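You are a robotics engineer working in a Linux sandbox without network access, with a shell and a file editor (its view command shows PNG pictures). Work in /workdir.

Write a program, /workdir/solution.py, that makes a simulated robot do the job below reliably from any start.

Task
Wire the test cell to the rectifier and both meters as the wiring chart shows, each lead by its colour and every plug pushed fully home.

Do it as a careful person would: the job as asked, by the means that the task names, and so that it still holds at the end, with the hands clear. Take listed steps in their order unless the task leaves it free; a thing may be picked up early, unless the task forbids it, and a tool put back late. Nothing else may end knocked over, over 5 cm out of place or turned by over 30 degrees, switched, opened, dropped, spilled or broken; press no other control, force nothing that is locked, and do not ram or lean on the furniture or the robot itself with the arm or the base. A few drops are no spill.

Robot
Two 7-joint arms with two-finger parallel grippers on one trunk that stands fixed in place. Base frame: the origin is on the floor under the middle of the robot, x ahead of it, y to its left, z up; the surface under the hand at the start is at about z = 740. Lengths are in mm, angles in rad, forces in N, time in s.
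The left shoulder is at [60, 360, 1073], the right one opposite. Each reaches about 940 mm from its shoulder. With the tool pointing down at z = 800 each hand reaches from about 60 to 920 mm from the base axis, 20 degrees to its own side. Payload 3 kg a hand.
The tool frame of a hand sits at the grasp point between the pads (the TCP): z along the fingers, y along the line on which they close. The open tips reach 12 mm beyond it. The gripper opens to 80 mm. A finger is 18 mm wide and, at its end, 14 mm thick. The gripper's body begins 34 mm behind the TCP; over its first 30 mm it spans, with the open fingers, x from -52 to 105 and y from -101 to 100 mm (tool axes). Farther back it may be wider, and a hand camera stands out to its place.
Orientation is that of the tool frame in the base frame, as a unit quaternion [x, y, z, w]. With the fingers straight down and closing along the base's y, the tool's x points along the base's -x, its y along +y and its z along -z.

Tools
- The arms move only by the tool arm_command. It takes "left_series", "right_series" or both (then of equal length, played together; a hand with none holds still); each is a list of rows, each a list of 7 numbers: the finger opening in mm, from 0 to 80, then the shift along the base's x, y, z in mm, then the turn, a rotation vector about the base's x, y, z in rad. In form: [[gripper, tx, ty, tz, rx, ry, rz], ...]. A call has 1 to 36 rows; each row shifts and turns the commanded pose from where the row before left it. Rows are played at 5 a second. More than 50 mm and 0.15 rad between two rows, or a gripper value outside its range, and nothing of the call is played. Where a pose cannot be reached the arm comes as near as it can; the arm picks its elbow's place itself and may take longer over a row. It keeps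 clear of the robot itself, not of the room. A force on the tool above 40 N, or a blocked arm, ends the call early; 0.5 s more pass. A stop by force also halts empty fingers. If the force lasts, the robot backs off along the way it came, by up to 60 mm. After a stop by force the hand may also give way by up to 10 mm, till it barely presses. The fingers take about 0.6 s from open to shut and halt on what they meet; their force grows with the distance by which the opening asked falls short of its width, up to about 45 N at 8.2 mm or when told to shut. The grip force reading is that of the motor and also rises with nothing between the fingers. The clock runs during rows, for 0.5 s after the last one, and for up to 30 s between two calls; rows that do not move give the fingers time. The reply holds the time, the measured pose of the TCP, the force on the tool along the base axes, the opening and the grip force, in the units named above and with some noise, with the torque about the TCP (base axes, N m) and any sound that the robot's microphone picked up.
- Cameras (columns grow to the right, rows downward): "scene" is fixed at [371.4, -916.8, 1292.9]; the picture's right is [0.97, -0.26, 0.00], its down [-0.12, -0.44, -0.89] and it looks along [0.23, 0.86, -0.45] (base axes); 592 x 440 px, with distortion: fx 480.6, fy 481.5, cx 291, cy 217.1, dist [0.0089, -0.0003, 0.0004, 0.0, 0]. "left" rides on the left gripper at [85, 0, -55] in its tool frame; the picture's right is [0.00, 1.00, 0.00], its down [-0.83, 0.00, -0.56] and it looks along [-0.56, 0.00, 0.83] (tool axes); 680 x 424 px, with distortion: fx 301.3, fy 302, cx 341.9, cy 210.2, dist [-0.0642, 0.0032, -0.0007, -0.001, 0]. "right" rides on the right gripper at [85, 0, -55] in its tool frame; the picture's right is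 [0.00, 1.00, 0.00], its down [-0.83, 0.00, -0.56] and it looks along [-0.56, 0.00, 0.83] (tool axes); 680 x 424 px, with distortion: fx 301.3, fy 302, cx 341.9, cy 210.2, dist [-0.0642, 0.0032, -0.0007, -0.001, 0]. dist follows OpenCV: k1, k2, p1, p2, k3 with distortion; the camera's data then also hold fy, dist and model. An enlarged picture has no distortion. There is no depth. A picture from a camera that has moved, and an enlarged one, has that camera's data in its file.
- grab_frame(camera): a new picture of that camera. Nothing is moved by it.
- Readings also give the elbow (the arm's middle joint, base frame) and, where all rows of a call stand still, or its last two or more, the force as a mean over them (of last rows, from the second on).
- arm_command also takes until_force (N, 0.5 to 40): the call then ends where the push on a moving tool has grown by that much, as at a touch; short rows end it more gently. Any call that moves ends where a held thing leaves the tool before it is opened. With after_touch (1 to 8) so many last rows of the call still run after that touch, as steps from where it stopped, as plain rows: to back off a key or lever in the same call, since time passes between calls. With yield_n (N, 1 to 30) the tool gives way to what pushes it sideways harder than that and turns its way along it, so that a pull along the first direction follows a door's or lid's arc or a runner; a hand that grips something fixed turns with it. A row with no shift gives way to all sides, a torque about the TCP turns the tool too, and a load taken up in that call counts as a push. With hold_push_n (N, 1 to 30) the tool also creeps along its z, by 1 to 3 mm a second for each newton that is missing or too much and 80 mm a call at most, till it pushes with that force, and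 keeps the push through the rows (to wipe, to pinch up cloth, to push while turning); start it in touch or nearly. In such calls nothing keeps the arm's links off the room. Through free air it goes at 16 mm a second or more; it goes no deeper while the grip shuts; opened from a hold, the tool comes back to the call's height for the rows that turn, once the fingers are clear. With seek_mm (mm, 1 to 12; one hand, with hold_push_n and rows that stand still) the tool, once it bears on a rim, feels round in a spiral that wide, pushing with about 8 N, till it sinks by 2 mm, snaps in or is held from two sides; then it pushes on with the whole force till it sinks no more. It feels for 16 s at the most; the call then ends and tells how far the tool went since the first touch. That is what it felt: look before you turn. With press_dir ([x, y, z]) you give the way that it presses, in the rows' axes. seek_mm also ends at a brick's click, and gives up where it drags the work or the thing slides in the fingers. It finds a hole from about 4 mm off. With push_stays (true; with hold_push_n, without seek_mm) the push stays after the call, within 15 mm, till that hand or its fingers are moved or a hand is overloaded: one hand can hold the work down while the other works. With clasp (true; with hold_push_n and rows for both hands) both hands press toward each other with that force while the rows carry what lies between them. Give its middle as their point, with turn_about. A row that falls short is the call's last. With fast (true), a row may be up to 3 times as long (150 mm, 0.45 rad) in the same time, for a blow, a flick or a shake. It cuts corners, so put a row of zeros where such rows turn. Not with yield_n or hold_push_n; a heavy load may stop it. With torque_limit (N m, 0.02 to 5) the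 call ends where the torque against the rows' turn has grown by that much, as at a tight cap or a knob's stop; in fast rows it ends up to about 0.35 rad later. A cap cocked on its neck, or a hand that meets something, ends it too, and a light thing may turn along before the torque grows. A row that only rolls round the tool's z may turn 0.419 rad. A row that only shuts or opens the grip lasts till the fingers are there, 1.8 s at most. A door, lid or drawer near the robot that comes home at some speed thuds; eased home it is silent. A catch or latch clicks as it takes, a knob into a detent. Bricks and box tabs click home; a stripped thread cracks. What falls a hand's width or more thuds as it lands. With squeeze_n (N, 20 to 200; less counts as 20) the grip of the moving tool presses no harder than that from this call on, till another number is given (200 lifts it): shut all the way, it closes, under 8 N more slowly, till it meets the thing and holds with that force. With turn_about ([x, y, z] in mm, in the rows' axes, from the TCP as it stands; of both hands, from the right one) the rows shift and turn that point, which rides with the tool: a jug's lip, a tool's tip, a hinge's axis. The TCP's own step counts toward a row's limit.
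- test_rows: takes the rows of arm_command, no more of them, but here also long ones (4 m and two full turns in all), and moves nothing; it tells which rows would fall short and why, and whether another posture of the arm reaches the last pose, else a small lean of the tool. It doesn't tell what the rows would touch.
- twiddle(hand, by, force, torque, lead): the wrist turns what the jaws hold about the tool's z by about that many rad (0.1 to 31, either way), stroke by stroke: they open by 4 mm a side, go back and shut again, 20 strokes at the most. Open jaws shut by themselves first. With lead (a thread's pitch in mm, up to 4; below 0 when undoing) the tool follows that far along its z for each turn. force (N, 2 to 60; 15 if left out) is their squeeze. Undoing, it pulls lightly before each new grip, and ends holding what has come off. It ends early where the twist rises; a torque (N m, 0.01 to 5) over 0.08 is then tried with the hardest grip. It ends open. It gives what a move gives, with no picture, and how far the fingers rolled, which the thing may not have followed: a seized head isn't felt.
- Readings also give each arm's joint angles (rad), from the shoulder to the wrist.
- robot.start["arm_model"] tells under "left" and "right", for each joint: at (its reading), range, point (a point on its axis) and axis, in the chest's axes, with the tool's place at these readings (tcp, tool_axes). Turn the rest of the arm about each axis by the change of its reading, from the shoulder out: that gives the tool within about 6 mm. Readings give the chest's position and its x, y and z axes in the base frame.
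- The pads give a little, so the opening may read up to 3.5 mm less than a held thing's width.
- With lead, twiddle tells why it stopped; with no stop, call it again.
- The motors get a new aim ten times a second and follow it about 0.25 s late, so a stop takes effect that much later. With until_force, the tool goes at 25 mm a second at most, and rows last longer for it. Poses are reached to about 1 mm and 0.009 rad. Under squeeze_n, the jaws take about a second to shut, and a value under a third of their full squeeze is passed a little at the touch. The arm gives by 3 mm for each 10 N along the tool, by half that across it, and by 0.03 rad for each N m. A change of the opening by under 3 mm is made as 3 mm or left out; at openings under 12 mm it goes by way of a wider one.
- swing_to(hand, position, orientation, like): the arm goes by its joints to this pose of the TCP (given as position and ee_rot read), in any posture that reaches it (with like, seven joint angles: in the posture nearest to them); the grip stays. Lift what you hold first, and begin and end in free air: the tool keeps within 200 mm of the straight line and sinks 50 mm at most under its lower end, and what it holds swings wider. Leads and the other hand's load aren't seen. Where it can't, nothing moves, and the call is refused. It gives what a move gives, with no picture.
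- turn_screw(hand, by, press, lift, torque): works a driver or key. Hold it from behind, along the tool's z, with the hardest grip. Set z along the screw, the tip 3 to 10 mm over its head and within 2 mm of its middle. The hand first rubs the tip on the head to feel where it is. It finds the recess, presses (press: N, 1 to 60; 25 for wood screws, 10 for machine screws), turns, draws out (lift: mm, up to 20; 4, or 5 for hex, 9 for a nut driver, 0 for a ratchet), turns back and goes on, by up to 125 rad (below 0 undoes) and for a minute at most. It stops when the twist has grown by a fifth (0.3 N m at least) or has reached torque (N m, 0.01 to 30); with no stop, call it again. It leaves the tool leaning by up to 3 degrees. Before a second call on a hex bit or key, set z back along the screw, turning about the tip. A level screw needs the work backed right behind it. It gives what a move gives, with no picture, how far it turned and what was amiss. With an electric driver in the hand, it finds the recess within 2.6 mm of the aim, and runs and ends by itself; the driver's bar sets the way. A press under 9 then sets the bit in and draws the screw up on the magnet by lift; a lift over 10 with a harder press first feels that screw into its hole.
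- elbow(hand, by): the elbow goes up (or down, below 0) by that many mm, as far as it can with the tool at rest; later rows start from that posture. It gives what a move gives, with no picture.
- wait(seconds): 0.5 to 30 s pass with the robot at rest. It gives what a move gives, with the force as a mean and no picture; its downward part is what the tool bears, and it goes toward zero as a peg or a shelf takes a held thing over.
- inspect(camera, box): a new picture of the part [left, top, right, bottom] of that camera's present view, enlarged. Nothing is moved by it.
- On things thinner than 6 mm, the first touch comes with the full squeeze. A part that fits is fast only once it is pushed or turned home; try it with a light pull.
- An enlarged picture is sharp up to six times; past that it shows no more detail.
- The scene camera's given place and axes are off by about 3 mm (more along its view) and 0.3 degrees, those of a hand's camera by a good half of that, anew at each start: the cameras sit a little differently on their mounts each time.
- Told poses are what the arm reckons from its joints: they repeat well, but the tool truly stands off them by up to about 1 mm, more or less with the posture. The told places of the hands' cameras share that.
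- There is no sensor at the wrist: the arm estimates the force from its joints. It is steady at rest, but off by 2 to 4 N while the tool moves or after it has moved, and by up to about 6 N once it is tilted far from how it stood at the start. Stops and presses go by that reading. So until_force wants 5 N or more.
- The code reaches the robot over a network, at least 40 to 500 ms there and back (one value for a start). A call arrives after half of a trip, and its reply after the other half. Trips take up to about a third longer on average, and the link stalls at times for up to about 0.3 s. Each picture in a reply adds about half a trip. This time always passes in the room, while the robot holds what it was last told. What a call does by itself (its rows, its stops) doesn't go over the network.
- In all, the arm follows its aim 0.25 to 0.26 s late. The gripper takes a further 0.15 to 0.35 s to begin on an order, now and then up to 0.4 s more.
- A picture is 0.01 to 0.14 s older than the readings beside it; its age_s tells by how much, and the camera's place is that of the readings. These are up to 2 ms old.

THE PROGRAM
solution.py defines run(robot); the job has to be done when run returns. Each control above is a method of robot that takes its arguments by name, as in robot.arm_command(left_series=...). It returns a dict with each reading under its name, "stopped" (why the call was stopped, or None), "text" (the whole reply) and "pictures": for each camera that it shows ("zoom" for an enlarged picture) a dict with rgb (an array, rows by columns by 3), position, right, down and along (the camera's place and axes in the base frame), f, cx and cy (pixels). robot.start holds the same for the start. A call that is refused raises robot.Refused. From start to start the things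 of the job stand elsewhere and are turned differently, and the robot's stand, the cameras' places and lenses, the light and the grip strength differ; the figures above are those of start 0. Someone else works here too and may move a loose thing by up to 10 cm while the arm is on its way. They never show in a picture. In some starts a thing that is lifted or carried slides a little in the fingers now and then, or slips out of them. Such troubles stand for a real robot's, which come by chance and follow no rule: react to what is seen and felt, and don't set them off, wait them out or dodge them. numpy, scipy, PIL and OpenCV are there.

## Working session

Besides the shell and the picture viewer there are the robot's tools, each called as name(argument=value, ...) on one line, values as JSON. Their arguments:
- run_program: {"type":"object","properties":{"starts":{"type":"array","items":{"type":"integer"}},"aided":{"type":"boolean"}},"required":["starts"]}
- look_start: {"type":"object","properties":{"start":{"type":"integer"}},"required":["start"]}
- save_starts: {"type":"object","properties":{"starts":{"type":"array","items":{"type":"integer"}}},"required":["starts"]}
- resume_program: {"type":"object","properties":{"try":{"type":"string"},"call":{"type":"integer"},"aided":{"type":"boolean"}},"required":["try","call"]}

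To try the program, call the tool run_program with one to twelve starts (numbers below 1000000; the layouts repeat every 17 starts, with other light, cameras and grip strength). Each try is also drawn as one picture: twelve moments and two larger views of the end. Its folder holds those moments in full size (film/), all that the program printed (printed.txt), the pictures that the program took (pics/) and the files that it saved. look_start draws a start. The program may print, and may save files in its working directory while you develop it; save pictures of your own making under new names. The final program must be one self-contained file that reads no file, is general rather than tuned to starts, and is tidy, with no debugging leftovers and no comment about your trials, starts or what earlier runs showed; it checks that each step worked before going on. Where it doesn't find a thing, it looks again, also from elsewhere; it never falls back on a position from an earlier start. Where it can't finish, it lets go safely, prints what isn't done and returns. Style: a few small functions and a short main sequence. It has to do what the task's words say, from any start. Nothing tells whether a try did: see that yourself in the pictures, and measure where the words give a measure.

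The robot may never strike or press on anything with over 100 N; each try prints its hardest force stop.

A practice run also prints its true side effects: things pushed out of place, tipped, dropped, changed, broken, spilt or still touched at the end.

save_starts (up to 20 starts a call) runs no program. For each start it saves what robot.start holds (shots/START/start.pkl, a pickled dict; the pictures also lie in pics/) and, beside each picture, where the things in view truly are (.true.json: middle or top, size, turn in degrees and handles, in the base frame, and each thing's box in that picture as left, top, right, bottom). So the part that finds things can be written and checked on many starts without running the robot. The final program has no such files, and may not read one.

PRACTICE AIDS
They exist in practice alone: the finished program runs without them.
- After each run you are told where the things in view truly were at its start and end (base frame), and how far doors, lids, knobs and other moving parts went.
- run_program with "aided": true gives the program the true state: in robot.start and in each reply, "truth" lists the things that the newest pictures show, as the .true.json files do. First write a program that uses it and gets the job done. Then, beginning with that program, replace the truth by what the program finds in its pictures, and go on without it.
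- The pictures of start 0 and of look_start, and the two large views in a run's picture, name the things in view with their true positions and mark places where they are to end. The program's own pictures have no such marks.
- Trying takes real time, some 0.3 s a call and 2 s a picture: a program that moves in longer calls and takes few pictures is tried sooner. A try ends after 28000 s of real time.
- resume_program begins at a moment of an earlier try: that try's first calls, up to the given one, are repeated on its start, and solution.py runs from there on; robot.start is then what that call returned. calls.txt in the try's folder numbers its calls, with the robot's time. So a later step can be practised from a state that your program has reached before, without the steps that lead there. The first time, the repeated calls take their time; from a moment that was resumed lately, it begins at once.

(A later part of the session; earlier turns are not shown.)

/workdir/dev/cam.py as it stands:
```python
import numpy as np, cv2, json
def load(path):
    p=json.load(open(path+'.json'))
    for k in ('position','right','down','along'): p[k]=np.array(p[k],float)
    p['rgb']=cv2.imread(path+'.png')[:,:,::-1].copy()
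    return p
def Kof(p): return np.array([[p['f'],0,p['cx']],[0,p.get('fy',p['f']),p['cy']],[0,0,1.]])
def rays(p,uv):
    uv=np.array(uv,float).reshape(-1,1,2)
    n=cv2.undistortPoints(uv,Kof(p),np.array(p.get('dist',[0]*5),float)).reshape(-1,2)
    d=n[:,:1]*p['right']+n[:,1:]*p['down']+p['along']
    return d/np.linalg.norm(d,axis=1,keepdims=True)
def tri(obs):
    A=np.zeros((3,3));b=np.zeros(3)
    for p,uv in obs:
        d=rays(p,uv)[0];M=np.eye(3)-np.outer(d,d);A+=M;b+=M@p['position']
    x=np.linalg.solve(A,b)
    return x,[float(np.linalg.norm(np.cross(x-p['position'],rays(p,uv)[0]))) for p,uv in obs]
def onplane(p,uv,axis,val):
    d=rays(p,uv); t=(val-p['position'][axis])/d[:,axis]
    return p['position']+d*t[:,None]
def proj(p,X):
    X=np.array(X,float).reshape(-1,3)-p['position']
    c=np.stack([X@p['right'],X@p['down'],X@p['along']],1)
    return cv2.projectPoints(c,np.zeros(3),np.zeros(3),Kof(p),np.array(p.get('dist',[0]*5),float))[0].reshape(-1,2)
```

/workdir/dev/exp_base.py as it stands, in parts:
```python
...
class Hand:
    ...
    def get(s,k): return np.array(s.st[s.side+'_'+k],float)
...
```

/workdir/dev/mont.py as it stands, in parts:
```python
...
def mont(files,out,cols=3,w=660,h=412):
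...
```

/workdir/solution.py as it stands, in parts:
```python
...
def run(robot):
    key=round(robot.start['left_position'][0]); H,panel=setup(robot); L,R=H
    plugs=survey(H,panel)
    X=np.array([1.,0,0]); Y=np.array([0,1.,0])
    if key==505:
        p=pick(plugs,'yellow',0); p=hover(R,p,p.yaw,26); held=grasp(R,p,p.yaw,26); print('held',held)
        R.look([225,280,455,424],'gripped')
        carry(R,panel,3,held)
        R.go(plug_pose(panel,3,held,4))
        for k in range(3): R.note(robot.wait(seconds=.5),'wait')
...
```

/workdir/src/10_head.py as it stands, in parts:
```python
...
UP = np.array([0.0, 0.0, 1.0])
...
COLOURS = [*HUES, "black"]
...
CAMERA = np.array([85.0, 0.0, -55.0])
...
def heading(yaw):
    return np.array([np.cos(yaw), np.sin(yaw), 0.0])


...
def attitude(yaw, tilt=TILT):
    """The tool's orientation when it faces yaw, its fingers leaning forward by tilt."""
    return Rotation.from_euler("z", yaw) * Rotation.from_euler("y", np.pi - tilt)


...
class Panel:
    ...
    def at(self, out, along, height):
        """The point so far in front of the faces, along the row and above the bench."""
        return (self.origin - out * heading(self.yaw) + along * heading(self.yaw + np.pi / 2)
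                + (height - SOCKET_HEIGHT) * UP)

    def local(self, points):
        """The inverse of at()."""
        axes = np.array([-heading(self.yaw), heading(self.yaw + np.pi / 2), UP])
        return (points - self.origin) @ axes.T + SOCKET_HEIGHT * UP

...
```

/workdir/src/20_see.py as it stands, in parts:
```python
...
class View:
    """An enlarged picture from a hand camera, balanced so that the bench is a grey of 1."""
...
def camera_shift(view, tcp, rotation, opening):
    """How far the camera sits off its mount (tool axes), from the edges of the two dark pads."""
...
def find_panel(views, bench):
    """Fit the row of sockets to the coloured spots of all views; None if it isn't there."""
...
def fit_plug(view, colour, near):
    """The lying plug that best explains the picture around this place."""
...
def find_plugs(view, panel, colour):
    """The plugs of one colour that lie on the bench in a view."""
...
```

View /workdir/view/a.png

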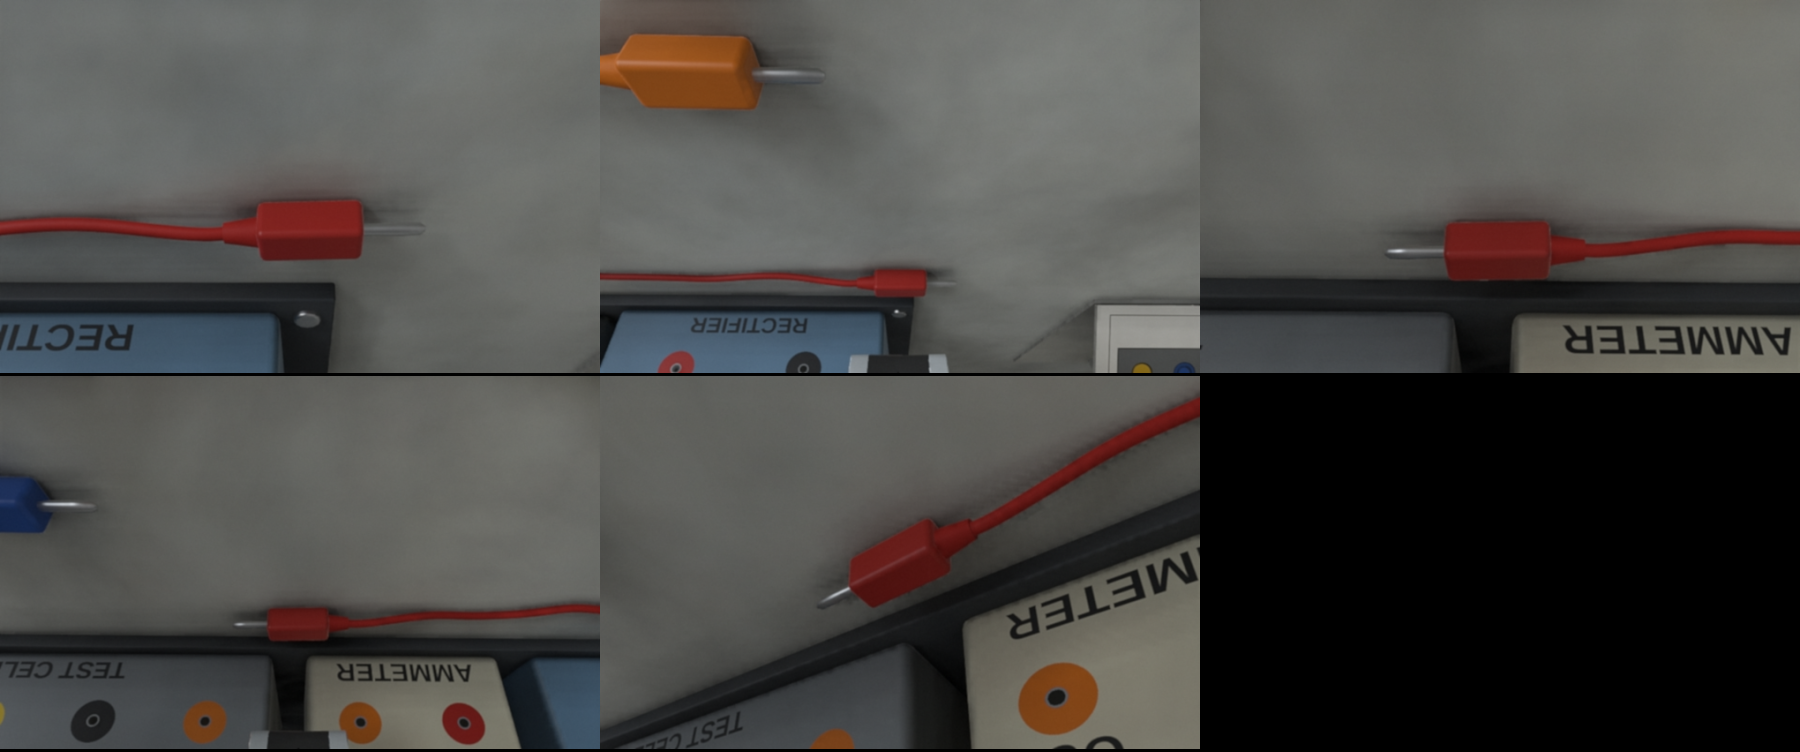

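View /workdir/view/b.png

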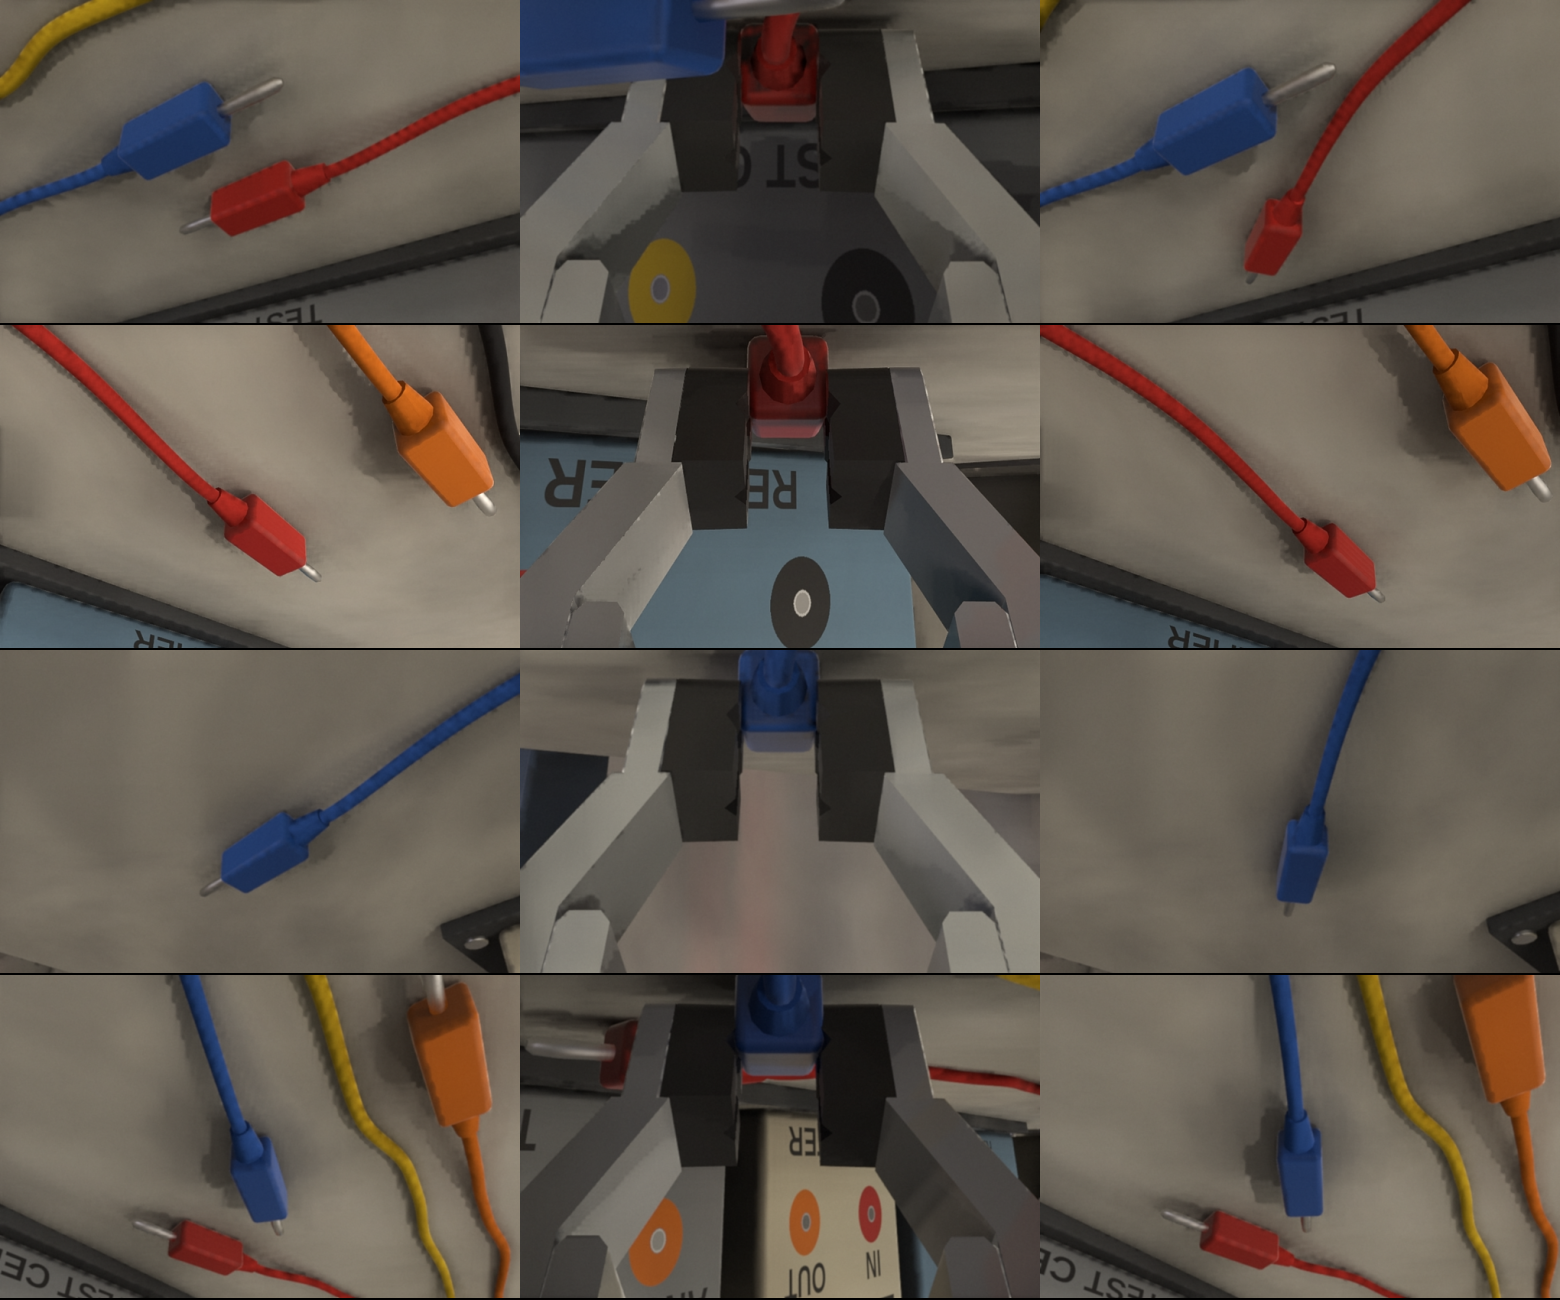

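```bash
cd /workdir && python3 - <<'E'
import pickle,cv2,numpy as np,sys,json
sys.path.insert(0,'dev'); import mont
L=pickle.load(open('runs/005_start0/log.pkl','rb'))
ims=[l['pic']['rgb'][:,:,::-1].copy() for l in L if l['name'] in('survey',)][2:]
ims=[ims[1],ims[0],ims[3],ims[2]]
mont.mont(ims,'view/a.png',2,680,424)
for i in range(17):
    tr={};pan=None
    for c in ('scene','left','right'):
        for t in json.load(open(f'shots/{i}/pics/000_{c}.true.json'))['things']:
            if 'plug' in t['name']: tr[tuple(t['centre'])]=t
            if 'voltmeter' in t['name'] : pan=t
    if i==0: print(pan, list(tr.values())[0])
    print(i,pan and pan.get('centre',pan.get('top')),sorted((t['name'][:3],int(k[0]),int(k[1])) for k,t in tr.items()))
E
```

```text
None {'name': 'black plug', 'centre': [644.0, 399.0, 746.0], 'size': [13.0, 13.0, 58.0], 'yaw': 93.0, 'tilt': 90, 'foot_top_z': [740.0, 753.0]}
0 None [('bla', 644, 399), ('bla', 650, -155), ('blu', 707, -113), ('blu', 739, -445), ('ora', 586, -101), ('ora', 602, 253), ('red', 667, -13), ('red', 705, 319), ('yel', 546, -39), ('yel', 649, -440)]
1 None [('bla', 474, -169), ('bla', 519, 383), ('blu', 636, -307), ('blu', 639, 27), ('ora', 572, 397), ('ora', 583, 43), ('red', 699, 449), ('red', 711, 116), ('yel', 520, -149), ('yel', 611, 255)]
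2 None [('bla', 446, -222), ('bla', 541, 324), ('blu', 619, -258), ('blu', 699, 66), ('ora', 574, -138), ('ora', 621, 213), ('red', 658, -37), ('red', 689, 296), ('yel', 490, -283), ('yel', 533, 129)]
3 None [('bla', 586, -101), ('bla', 635, 451), ('blu', 660, -2), ('blu', 668, -336), ('ora', 486, -99), ('ora', 590, 237), ('red', 716, 349), ('red', 753, 17), ('yel', 512, 137), ('yel', 615, -264)]
4 None [('bla', 415, -155), ('bla', 444, 398), ('blu', 589, -159), ('blu', 643, 170), ('ora', 502, 311), ('ora', 546, -41), ('red', 622, 300), ('red', 645, -31), ('yel', 513, 137), ('yel', 640, -257)]
5 None [('bla', 604, 205), ('bla', 728, -307), ('blu', 641, -252), ('blu', 680, 78), ('ora', 647, 280), ('ora', 724, -66), ('red', 739, 399), ('red', 755, 66), ('yel', 578, 49), ('yel', 609, -364)]
6 None [('bla', 465, -180), ('bla', 564, 365), ('blu', 589, -406), ('blu', 590, -72), ('ora', 529, -121), ('ora', 557, 232), ('red', 614, 259), ('red', 626, -74), ('yel', 532, -322), ('yel', 579, 90)]
7 None [('bla', 483, -140), ('bla', 604, 401), ('blu', 718, -203), ('blu', 758, 129), ('ora', 618, 41), ('ora', 669, 391), ('red', 709, 442), ('red', 712, 108), ('yel', 614, 276), ('yel', 706, -127)]
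8 None [('bla', 538, 386), ('bla', 591, -165), ('blu', 630, -357), ('blu', 704, -31), ('ora', 645, 140), ('ora', 647, -214), ('red', 655, -62), ('red', 695, 270), ('yel', 547, 153), ('yel', 577, -260)]
9 None [('bla', 449, -182), ('bla', 576, 357), ('blu', 591, 69), ('blu', 639, -262), ('ora', 531, -182), ('ora', 571, 170), ('red', 632, 17), ('red', 645, 351), ('yel', 414, -373), ('yel', 511, 29)]
10 None [('bla', 408, -289), ('bla', 452, 263), ('blu', 617, -288), ('blu', 622, 46), ('ora', 592, -40), ('ora', 629, 312), ('red', 683, 342), ('red', 706, 8), ('yel', 660, 210), ('yel', 682, -201)]
11 None [('bla', 453, -274), ('bla', 459, 280), ('blu', 579, 1), ('blu', 603, -332), ('ora', 504, 227), ('ora', 522, -127), ('red', 594, 343), ('red', 611, 10), ('yel', 536, -243), ('yel', 590, 167)]
12 None [('bla', 467, -339), ('bla', 503, 214), ('blu', 629, 38), ('blu', 696, -289), ('ora', 593, -116), ('ora', 612, 238), ('red', 675, 4), ('red', 708, 336), ('yel', 514, -276), ('yel', 566, 134)]
13 None [('bla', 476, 247), ('bla', 527, -305), ('blu', 681, 76), ('blu', 742, -252), ('ora', 619, 308), ('ora', 632, -46), ('red', 702, 355), ('red', 723, 21), ('yel', 560, -275), ('yel', 580, 139)]
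14 None [('bla', 513, 264), ('bla', 560, -288), ('blu', 664, 20), ('blu', 684, -313), ('ora', 690, 246), ('ora', 707, -108), ('red', 742, 324), ('red', 745, -10), ('yel', 597, 230), ('yel', 612, -184)]
15 None [('bla', 410, -175), ('bla', 531, 364), ('blu', 556, -205), ('blu', 571, 129), ('ora', 429, 209), ('ora', 548, -122), ('red', 605, 322), ('red', 643, -10), ('yel', 489, -366), ('yel', 507, 48)]
16 None [('bla', 501, -305), ('bla', 508, 249), ('blu', 608, -186), ('blu', 680, 139), ('ora', 534, 345), ('ora', 570, -7), ('red', 610, 9), ('red', 653, 340), ('yel', 557, -189), ('yel', 642, 216)]
```

View /workdir/view/a.png

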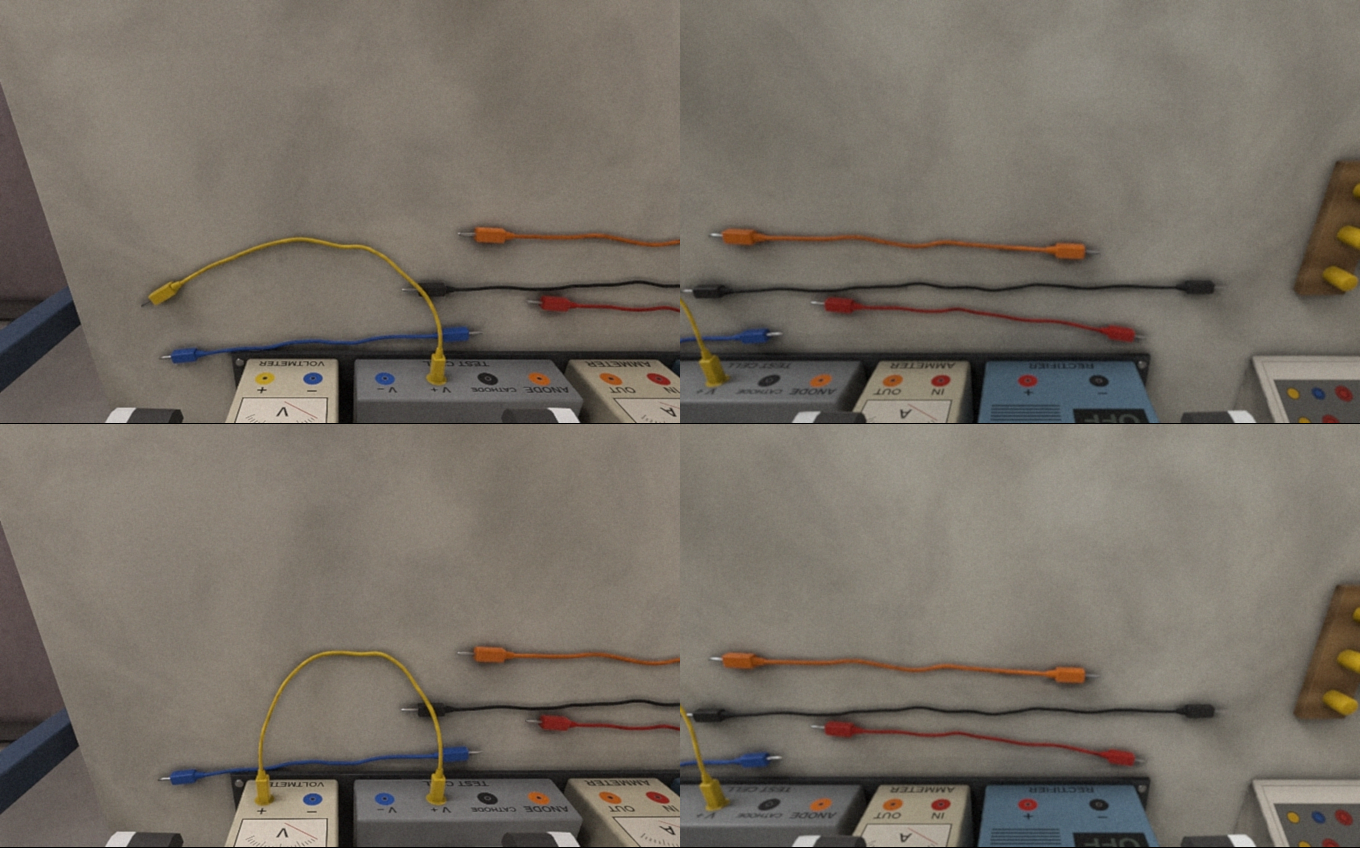

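```bash
cd /workdir && python3 - <<'E'
import sys,glob,cv2,numpy as np,json; sys.path.insert(0,'dev')
import cam,mont
face={0:740,1:740,2:740,8:740,10:740,3:790,5:790,7:790,4:690,6:690,9:690,11:690}
ims=[]
for i in range(17):
    P=[cam.load(f'shots/{i}/pics/000_{c}') for c in ('left','right')]
    xs,ys=np.meshgrid(np.arange(820,330,-2.),np.arange(560,-600,-2.),indexing='ij')
    X=np.stack([xs,ys,xs*0+744],-1).reshape(-1,3)
    out=np.zeros(xs.shape+(3,),np.uint8)
    for p,m in zip(P,(ys>=0,ys<0)):
        uv=cam.proj(p,X).reshape(xs.shape+(2,)).astype(np.float32)
        im=cv2.remap(p['rgb'][:,:,::-1].copy(),uv,None,cv2.INTER_LINEAR); out[m]=im[m]
    out=np.clip(out*(150/np.median(out[150:,200:400])),0,255).astype(np.uint8)
    cv2.putText(out,str(i),(4,235),0,0.7,(0,255,0),2); ims.append(out)
ims.append(ims[0]*0)
cv2.imwrite('view/a.png',np.vstack([np.hstack(ims[i:i+3]) for i in range(0,18,3)]))
E
```

```text
<stdin>:13: RuntimeWarning: divide by zero encountered in scalar divide
<stdin>:13: RuntimeWarning: invalid value encountered in multiply
<stdin>:13: RuntimeWarning: invalid value encountered in cast
```

View /workdir/view/a.png

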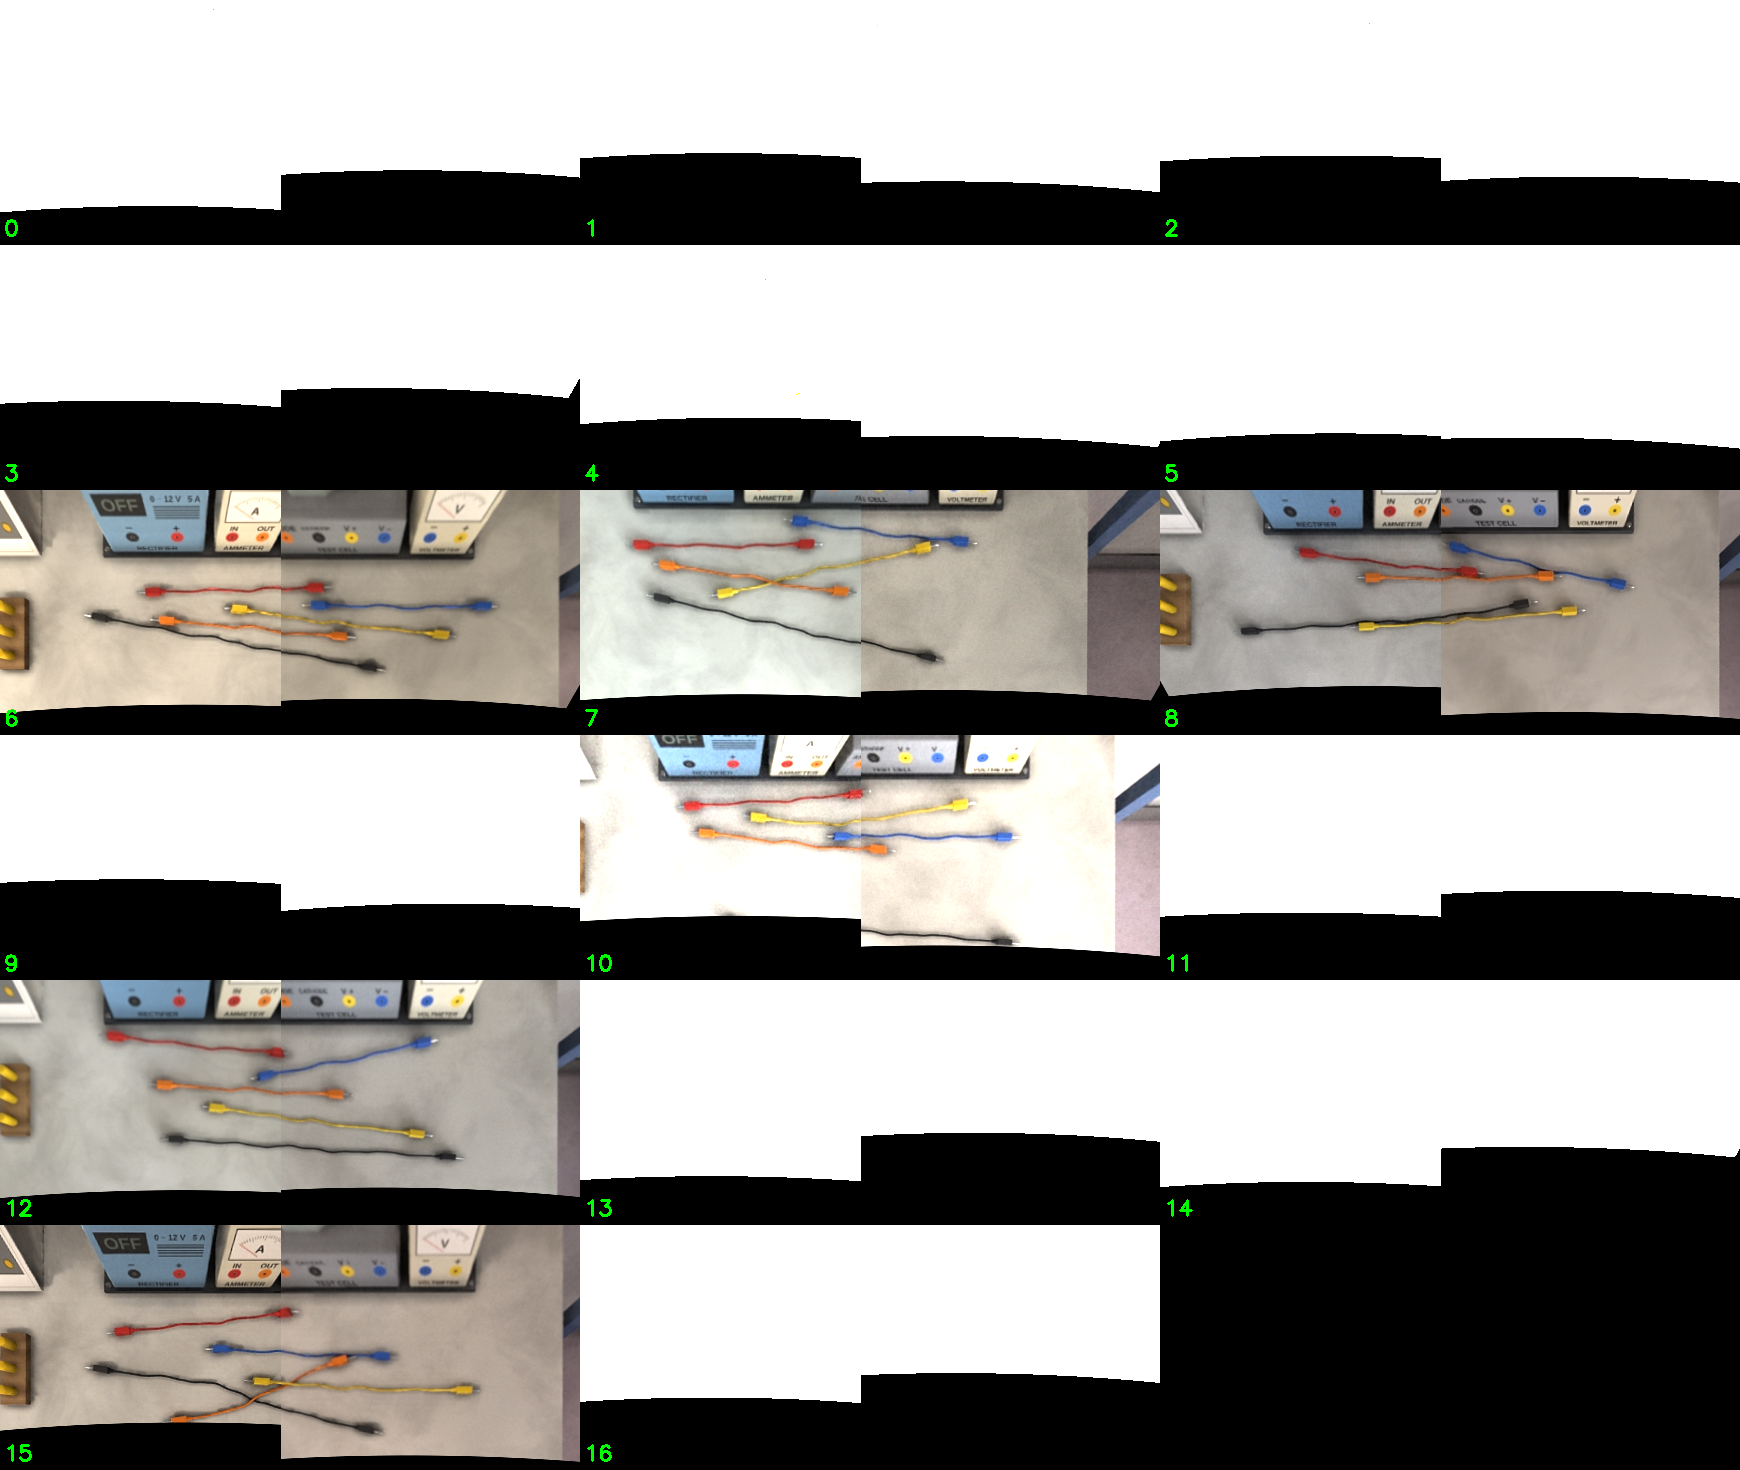

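View /workdir/start0/pics/000_scene.png

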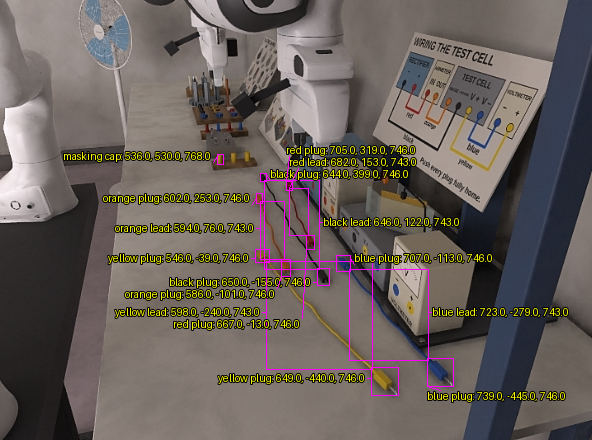

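```bash
cd /workdir && cat > src/30_move.py <<'E'


# ---------------------------------------------------------------- moving

class Setback(Exception):
    """A step didn't work: the hands come clear and the bench is looked at anew."""


class Hand:
    """One arm with its gripper and its camera. A pose is a position with a rotation."""

    def __init__(self, robot, side, readings):
        self.robot, self.side, self.readings = robot, side, readings
        self.sign = 1 if side == "left" else -1
        self.jaws, self.camera, self.white = 80.0, CAMERA, None

    @property
    def position(self):
        return np.array(self.readings[self.side + "_position"], float)

    @property
    def rotation(self):
        return Rotation.from_quat(self.readings[self.side + "_ee_rot"])

    @property
    def opening(self):
        return self.readings[self.side + "_opening"]

    def rows(self, way, step=48.0, turn=0.14):
        """The rows that lead through a list of poses."""
        rows, position, rotation = [], self.position, self.rotation
        for goal, facing in way:
            shift, twist = goal - position, (facing * rotation.inv()).as_rotvec()
            count = int(np.ceil(max(1, norm(shift) / step, norm(twist) / turn)))
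            rows += [[float(value) for value in (self.jaws, *shift / count, *twist / count)]] * count
            position, rotation = goal, facing
        return rows

    def go(self, *way):
        """Move through free air."""
        travel({self: way})

    def shift(self, by):
        self.go((self.position + by, self.rotation))

    def feel(self, by, force, step=4.0):
        """Move slowly until the hand meets this force."""
        return self.play(self.rows([(self.position + by, self.rotation)], step), until_force=force)

    def set_jaws(self, opening):
        self.jaws = opening
        self.play([[opening, 0, 0, 0, 0, 0, 0]])

    def play(self, rows, **options):
        reply = self.robot.arm_command(**{self.side + "_series": rows}, **options)
        self.readings.update(reply)
        return reply

    def look(self, box):
        picture = self.robot.inspect(camera=self.side, box=box)["pictures"]["zoom"]
        if self.white is None:
            self.white = np.median(picture["rgb"][:250].reshape(-1, 3), axis=0)
        return View(picture, self.position + self.rotation.apply(self.camera), self.white)


def series(ways, **limits):
    """The rows for one hand or both, made equally long."""
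    rows = {hand: hand.rows(way, **limits) for hand, way in ways.items()}
    length = max(map(len, rows.values()))
    return {hand.side + "_series": own + [[hand.jaws, 0, 0, 0, 0, 0, 0]] * (length - len(own))
            for hand, own in rows.items()}


def travel(ways):
    """Move each hand along its way at the same time, and make sure that they got there."""
    hand, rows = next(iter(ways)), series(ways)
    for first in range(0, len(rows[hand.side + "_series"]), 36):
        reply = hand.robot.arm_command(**{name: own[first:first + 36] for name, own in rows.items()})
        hand.readings.update(reply)
        if reply["stopped"] or "out of reach" in reply["text"]:
            raise Setback("a move ended early")
E
cat > dev/exp2.py <<'E'
from numpy.linalg import norm
import pickle
np.set_printoptions(precision=1,suppress=True,linewidth=200)
HEEL=np.array([9.,0,12])
def run(robot):
    out=open('log.txt','w')
    def P(*a): print(*a,file=out,flush=True)
    st=dict(robot.start); H=[Hand(robot,s,st) for s in ('left','right')]; L,R=H; vs=[]
    for h in H:
        v=h.look([120,130,560,404]); h.camera=CAMERA+camera_shift(v,h.position,h.rotation,h.opening); h.white=None
        vs.append(h.look([20,0,660,399]))
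    panel=find_panel(vs,740); panel.origin[2]=788; panel.yaw=0.
    def survey():
        travel({h:[(h.position+UP*max(0,900-h.position[2]),h.rotation),(panel.at(200,311+h.sign*225,340),attitude(0,np.radians(-8)))] for h in H})
        for h in H: h.white=None
        views=[h.look([100,0,580,299]) for h in H]; plugs=[]
        for c in COLOURS:
            for p in sorted((p for v in views for p in find_plugs(v,panel,c)),key=lambda p:-p.match):
                if all(norm(p.centre-q.centre)>15 or q.colour!=c for q in plugs): plugs.append(p)
        P('plugs',[(p.colour,*panel.local(p.centre)[:2].round().tolist(),round(np.degrees(p.yaw))) for p in plugs]); return plugs
    plugs=survey()
    park=lambda h:(np.array([430.,h.sign*470,1100]),attitude(0,0))
    key=round(robot.start['left_position'][0])
    if key in (611,489):
        for p in sorted((p for p in plugs if p.colour!='black'),key=lambda p:-p.centre[0])[:3]:
            h,o=(L,R) if p.centre[1]>0 else (R,L); h.jaws=0
            rot=attitude(0,np.radians(35 if panel.local(p.centre)[0]<36 else 28)); t=p.centre+6.5*UP-rot.apply(HEEL)
            travel({h:[(t+140*UP,rot),(t+70*UP,rot)],o:[park(o)]})
            p=fit_plug(h.look([170,60,510,272]),p.colour,p.centre); t=p.centre+6.5*UP+heading(0)-rot.apply(HEEL)
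            h.go((t+10*UP,rot)); r=h.feel(-14*UP,5,2); P('touch',h.position-t,r['stopped'])
            a=h.position; r=h.play(h.rows([(a-2.5*UP,rot)])+h.rows([(a,rot)])+[[0,-10,0,0,0,0,0]]*6); P('drag',h.position-a,r[h.side+'_force'],r['stopped'])
            h.look([170,160,510,372]); h.shift(70*UP); h.look([170,60,510,272]); survey()
        return
    for h,o in ((L,R),(R,L)):
        if (key==505)!=(h is L): continue
        for x in (400,520,660):
            for y in (-150,0,150,300,450):
                line=''
                for yaw in range(-150,151,30):
                    rot=attitude(np.radians(yaw)); t=np.array([x,y*h.sign,760.])
                    way=[(t+130*UP,rot),(t,rot),(t+70*UP,rot),(np.array([690,np.clip(y,-100,330)*h.sign,820.]),attitude(0))]
                    r=robot.test_rows(**series({h:way,o:[park(o)]},step=1e4,turn=10))
                    P(h.side,x,y*h.sign,yaw,[k for k in r if not k.startswith(('left','right','chest'))],r['stopped'],repr(r['text'][:700]))
E
cat src/10_head.py src/20_see.py src/30_move.py dev/exp2.py > solution.py; python3 -c "import solution"
```

```text
(no output)
```

run_program(starts=[0,1,6,10])

```text
start 0: the program ran to its end; ended at 56 s after 172 calls; force stops 0; side effects: none; picture: runs/006_start0/film.png
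truly, at the start (base frame, mm): black lead middle [646.0, 122.0, 743.0]; black plug middle [644.0, 399.0, 746.0], turned 93.0 degrees; black plug middle [650.0, -155.0, 746.0], turned 91.0 degrees; yellow lead middle [598.0, -240.0, 743.0]; yellow plug middle [546.0, -39.0, 746.0], turned 105.0 degrees; yellow plug middle [649.0, -440.0, 746.0], turned 172.0 degrees; orange lead middle [594.0, 76.0, 743.0]; orange plug middle [602.0, 253.0, 746.0], turned 18.0 degrees; orange plug middle [586.0, -101.0, 746.0], turned 156.0 degrees; blue lead middle [723.0, -279.0, 743.0]; blue plug middle [707.0, -113.0, 746.0], turned 115.0 degrees; blue plug middle [739.0, -445.0, 746.0], turned 67.0 degrees; red lead middle [682.0, 153.0, 743.0]; red plug middle [705.0, 319.0, 746.0], turned 79.0 degrees; red plug middle [667.0, -13.0, 746.0], turned 118.0 degrees; masking cap middle [536.0, 530.0, 768.0], turned -90.0 degrees
truly, at the end (base frame, mm): black lead middle [646.0, 122.0, 743.0]; black plug middle [644.0, 399.0, 746.0], turned 93.0 degrees; black plug middle [650.0, -155.0, 746.0], turned 91.0 degrees; yellow lead middle [598.0, -240.0, 743.0]; yellow plug middle [546.0, -39.0, 746.0], turned 105.0 degrees; yellow plug middle [649.0, -440.0, 746.0], turned 172.0 degrees; orange lead middle [594.0, 76.0, 743.0]; orange plug middle [602.0, 253.0, 746.0], turned 18.0 degrees; orange plug middle [586.0, -101.0, 746.0], turned 156.0 degrees; blue lead middle [723.0, -279.0, 743.0]; blue plug middle [707.0, -113.0, 746.0], turned 115.0 degrees; blue plug middle [739.0, -445.0, 746.0], turned 67.0 degrees; red lead middle [682.0, 153.0, 743.0]; red plug middle [705.0, 319.0, 746.0], turned 79.0 degrees; red plug middle [667.0, -13.0, 746.0], turned 118.0 degrees

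start 1: the program ran to its end; ended at 49 s after 40 calls; force stops 0; side effects: none; picture: runs/006_start1/film.png
truly, at the start (base frame, mm): black lead middle [497.0, 107.0, 743.0]; black plug middle [519.0, 383.0, 746.0], turned 88.0 degrees; black plug middle [474.0, -169.0, 746.0], turned 96.0 degrees; yellow lead middle [566.0, 53.0, 743.0]; yellow plug middle [611.0, 255.0, 746.0], turned 75.0 degrees; yellow plug middle [520.0, -149.0, 746.0], turned 98.0 degrees; orange lead middle [573.0, 220.0, 744.0]; orange plug middle [572.0, 397.0, 746.0], turned 142.0 degrees; orange plug middle [583.0, 43.0, 747.0], turned -85.0 degrees; blue lead middle [637.0, -140.0, 743.0]; blue plug middle [639.0, 27.0, 746.0], turned 171.0 degrees; blue plug middle [636.0, -307.0, 746.0], turned 148.0 degrees; red lead middle [705.0, 283.0, 743.0]; red plug middle [699.0, 449.0, 746.0], turned -78.0 degrees; red plug middle [711.0, 116.0, 746.0], turned -159.0 degrees
truly, at the end (base frame, mm): black lead middle [497.0, 107.0, 743.0]; black plug middle [519.0, 383.0, 746.0], turned 88.0 degrees; black plug middle [474.0, -169.0, 746.0], turned 96.0 degrees; yellow lead middle [564.0, 53.0, 743.0]; yellow plug middle [611.0, 255.0, 746.0], turned 83.0 degrees; yellow plug middle [520.0, -149.0, 746.0], turned 85.0 degrees; orange lead middle [573.0, 220.0, 744.0]; orange plug middle [572.0, 397.0, 746.0], turned 76.0 degrees; orange plug middle [573.0, 43.0, 747.0], turned -92.0 degrees; blue lead middle [640.0, -140.0, 743.0]; blue plug middle [636.0, 27.0, 746.0], turned 124.0 degrees; blue plug middle [636.0, -307.0, 746.0], turned 84.0 degrees; red lead middle [703.0, 283.0, 743.0]; red plug middle [692.0, 449.0, 746.0], turned 94.0 degrees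; red plug middle [708.0, 116.0, 746.0], turned 97.0 degrees

start 6: the program ran to its end; ended at 42 s after 40 calls; force stops 0; side effects: none; picture: runs/006_start6/film.png
truly, at the start (base frame, mm): black lead middle [515.0, 92.0, 743.0]; black plug middle [564.0, 365.0, 746.0], turned 82.0 degrees; black plug middle [465.0, -180.0, 746.0], turned 93.0 degrees; yellow lead middle [556.0, -116.0, 743.0]; yellow plug middle [579.0, 90.0, 746.0], turned 84.0 degrees; yellow plug middle [532.0, -322.0, 746.0], turned 151.0 degrees; orange lead middle [543.0, 55.0, 743.0]; orange plug middle [557.0, 232.0, 746.0], turned 16.0 degrees; orange plug middle [529.0, -121.0, 746.0], turned 154.0 degrees; blue lead middle [589.0, -239.0, 743.0]; blue plug middle [590.0, -72.0, 746.0], turned 171.0 degrees; blue plug middle [589.0, -406.0, 746.0], turned 148.0 degrees; red lead middle [620.0, 92.0, 743.0]; red plug middle [614.0, 259.0, 746.0], turned -78.0 degrees; red plug middle [626.0, -74.0, 746.0], turned -159.0 degrees
truly, at the end (base frame, mm): black lead middle [513.0, 93.0, 743.0]; black plug middle [564.0, 365.0, 746.0], turned 53.0 degrees; black plug middle [465.0, -180.0, 746.0], turned 81.0 degrees; yellow lead middle [541.0, -116.0, 743.0]; yellow plug middle [579.0, 85.0, 746.0], turned -49.0 degrees; yellow plug middle [532.0, -321.0, 746.0], turned 147.0 degrees; orange lead middle [540.0, 56.0, 743.0]; orange plug middle [547.0, 232.0, 746.0], turned 150.0 degrees; orange plug middle [527.0, -121.0, 746.0], turned 130.0 degrees; blue lead middle [570.0, -240.0, 743.0]; blue plug middle [541.0, -76.0, 746.0], turned 18.0 degrees; blue plug middle [589.0, -406.0, 746.0], turned 109.0 degrees; red lead middle [593.0, 94.0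, 743.0]; red plug middle [613.0, 258.0, 746.0], turned 83.0 degrees; red plug middle [556.0, -68.0, 746.0], turned 3.0 degrees

start 10: the program ran to its end; ended at 52 s after 172 calls; force stops 0; side effects: none; picture: runs/006_start10/film.png
truly, at the start (base frame, mm): black lead middle [430.0, -13.0, 743.0]; black plug middle [452.0, 263.0, 746.0], turned 88.0 degrees; black plug middle [408.0, -289.0, 746.0], turned 96.0 degrees; yellow lead middle [658.0, 4.0, 743.0]; yellow plug middle [660.0, 210.0, 746.0], turned 82.0 degrees; yellow plug middle [682.0, -201.0, 746.0], turned 103.0 degrees; orange lead middle [609.0, 136.0, 743.0]; orange plug middle [629.0, 312.0, 746.0], turned -12.0 degrees; orange plug middle [592.0, -40.0, 746.0], turned 169.0 degrees; blue lead middle [620.0, -121.0, 743.0]; blue plug middle [622.0, 46.0, 746.0], turned 170.0 degrees; blue plug middle [617.0, -288.0, 746.0], turned 149.0 degrees; red lead middle [694.0, 175.0, 743.0]; red plug middle [683.0, 342.0, 746.0], turned -76.0 degrees; red plug middle [706.0, 8.0, 746.0], turned -157.0 degrees
truly, at the end (base frame, mm): black lead middle [430.0, -13.0, 743.0]; black plug middle [452.0, 263.0, 746.0], turned 88.0 degrees; black plug middle [408.0, -289.0, 746.0], turned 96.0 degrees; yellow lead middle [658.0, 4.0, 743.0]; yellow plug middle [660.0, 210.0, 746.0], turned 82.0 degrees; yellow plug middle [682.0, -201.0, 746.0], turned 103.0 degrees; orange lead middle [609.0, 136.0, 743.0]; orange plug middle [629.0, 312.0, 746.0], turned -12.0 degrees; orange plug middle [592.0, -40.0, 746.0], turned 169.0 degrees; blue lead middle [620.0, -121.0, 743.0]; blue plug middle [622.0, 46.0, 746.0], turned 170.0 degrees; blue plug middle [617.0,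 -288.0, 746.0], turned 149.0 degrees; red lead middle [694.0, 175.0, 743.0]; red plug middle [683.0, 342.0, 746.0], turned -76.0 degrees; red plug middle [706.0, 8.0, 746.0], turned -157.0 degrees
```

```bash
cd /workdir && cut -c1-330 runs/006_start1/log.txt runs/006_start6/log.txt; sed -n '2p;7p' runs/006_start0/log.txt | cut -c1-900; cat runs/006_start{0,10}/log.txt | grep -v '^plugs' | cut -d' ' -f5- | sed 's/[0-9.]\+/N/g' | sort | uniq -c | sort -rn | cut -c1-420 | head -8
```

```text
plugs [('red', 32.0, 360.0, -87), ('red', 44.0, 682.0, 91), ('orange', 171.0, 630.0, 90), ('orange', 161.0, 288.0, -84), ('yellow', 220.0, 93.0, -102), ('yellow', 133.0, 489.0, 77), ('blue', 106.0, -64.0, -90), ('blue', 104.0, 258.0, 91), ('black', 222.0, 618.0, 83), ('black', 264.0, 74.0, -91), ('black', 6.0, 355.0, -82)]
touch [-0.5  0.   0. ] stopped in row 7 (left hand): the force on the tool changed by as much as was asked; the commanded pose now lies on the row's line, as far along as the tool got
drag [-58.9  -0.1  -2.4] [0.0, -1.0, -2.7] None
plugs [('red', 36.0, 360.0, -90), ('red', 44.0, 682.0, 92), ('orange', 170.0, 631.0, 89), ('orange', 160.0, 288.0, -84), ('yellow', 133.0, 489.0, 76), ('yellow', 219.0, 93.0, -102), ('blue', 105.0, -65.0, -90), ('blue', 102.0, 259.0, 88), ('black', 222.0, 618.0, 83), ('black', 264.0, 74.0, -91)]
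touch [0.5 0.1 0.1] stopped in row 7 (left hand): the force on the tool changed by as much as was asked; the commanded pose now lies on the row's line, as far along as the tool got
drag [-60.   -1.   -2.5] [0.8, 0.0, -1.0] None
plugs [('red', 36.0, 360.0, -89), ('red', 51.0, 682.0, 94), ('orange', 170.0, 631.0, 89), ('orange', 159.0, 286.0, -83), ('yellow', 220.0, 93.0, -102), ('yellow', 133.0, 489.0, 76), ('blue', 105.0, -65.0, -90), ('blue', 103.0, 258.0, 88), ('black', 222.0, 618.0, 83), ('black', 264.0, 74.0, -90)]
touch [ 0.1 -0.  -0. ] stopped in row 7 (left hand): the force on the tool changed by as much as was asked; the commanded pose now lies on the row's line, as far along as the tool got
drag [-59.4  -0.1  -1.5] [0.9, 0.0, -0.5] None
plugs [('red', 36.0, 361.0, -88), ('red', 52.0, 683.0, 94), ('orange', 171.0, 632.0, 89), ('orange', 171.0, 289.0, -93), ('yellow', 220.0, 93.0, -102), ('yellow', 134.0, 490.0, 77), ('blue', 106.0, -64.0, -91), ('blue', 105.0, 259.0, 95), ('black', 223.0, 619.0, 82), ('black', 264.0, 74.0, -92)]
plugs [('red', 65.0, 269.0, -88), ('red', 77.0, 592.0, 93), ('orange', 161.0, 222.0, -94), ('orange', 134.0, 565.0, 86), ('yellow', 112.0, 422.0, 82), ('yellow', 160.0, 21.0, -96), ('blue', 104.0, -62.0, -90), ('blue', 102.0, 260.0, 92), ('black', 126.0, 696.0, 79), ('black', 223.0, 162.0, -96)]
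touch [0.1 0.6 0.2] stopped in row 7 (right hand): the force on the tool changed by as much as was asked; the commanded pose now lies on the row's line, as far along as the tool got
drag [-60.4  -0.3  -2. ] [1.5, -0.2, 1.2] None
plugs [('red', 78.0, 592.0, 93), ('red', 74.0, 268.0, -93), ('orange', 161.0, 221.0, -93), ('orange', 134.0, 565.0, 87), ('yellow', 159.0, 21.0, -97), ('yellow', 112.0, 421.0, 79), ('blue', 134.0, 258.0, 100), ('blue', 103.0, -63.0, -90), ('black', 222.0, 163.0, -96), ('black', 126.0, 696.0, 78)]
touch [ 0.5 -0.3  0.3] stopped in row 7 (left hand): the force on the tool changed by as much as was asked; the commanded pose now lies on the row's line, as far along as the tool got
drag [-59.8   0.3  -2. ] [2.0, -0.8, 4.1] None
plugs [('red', 74.0, 268.0, -91), ('red', 78.0, 591.0, 96), ('orange', 161.0, 222.0, -94), ('orange', 144.0, 565.0, 93), ('yellow', 160.0, 21.0, -96), ('yellow', 113.0, 421.0, 80), ('blue', 104.0, -63.0, -91), ('blue', 134.0, 258.0, 101), ('black', 222.0, 164.0, -98), ('black', 126.0, 696.0, 76)]
touch [-0.3  0.5 -4.1] None
drag [-60.4   0.3  -2. ] [1.0, -1.3, 3.2] None
plugs [('red', 78.0, 590.0, 93), ('red', 134.0, 274.0, -100), ('orange', 163.0, 222.0, -90), ('orange', 144.0, 565.0, 93), ('yellow', 114.0, 416.0, 69), ('yellow', 159.0, 21.0, -95), ('blue', 104.0, -63.0, -92), ('blue', 152.0, 255.0, 99), ('black', 223.0, 162.0, -97), ('black', 126.0, 696.0, 74)]
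left 400 -150 -150 ['stopped', 'text', 'every row is in reach', 'pictures'] None 'every row is in reach'
left 400 -150 0 ['stopped', 'text', 'every row is in reach', 'pictures'] None 'every row is in reach'
    290 ['stopped', 'text', 'every row is in reach', 'pictures'] None 'every row is in reach'
      9 ['stopped', 'text', 'pictures'] None 'right hand would fall short: row N, N, N, N (row N: joint N, N at its end (N is at the shoulder); short by N mm and N rad; another posture of the arm reaches the last pose)'
      7 ['stopped', 'text', 'pictures'] None 'left hand would fall short: row N, N, N, N (row N: joint N, N at its end (N is at the shoulder); short by N mm and N rad; another posture of the arm reaches the last pose)'
      7 ['stopped', 'text', 'pictures'] None 'left hand would fall short: row N, N, N, N (row N: joint N at its end (N is at the shoulder); short by N mm and N rad; another posture of the arm reaches the last pose)'
      5 ['stopped', 'text', 'pictures'] None 'right hand would fall short: row N, N, N, N (row N: joint N at its end (N is at the shoulder); short by N mm and N rad; another posture of the arm reaches the last pose)'
      3 ['stopped', 'text', 'pictures'] None 'right hand would fall short: row N, N (row N: joint N, N at its end (N is at the shoulder); short by N mm and N rad; another posture of the arm reaches the last pose)'
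      3 ['stopped', 'text', 'pictures'] None 'left hand would fall short: row N, N (row N: joint N, N at its end (N is at the shoulder); short by N mm and N rad; another posture of the arm reaches the last pose)'
      1 ['stopped', 'text', 'pictures'] None 'right hand would fall short: row N, N, N, N (row N: the arm is stretched; short by N mm and N rad; another posture of the arm reaches the last pose)'
```

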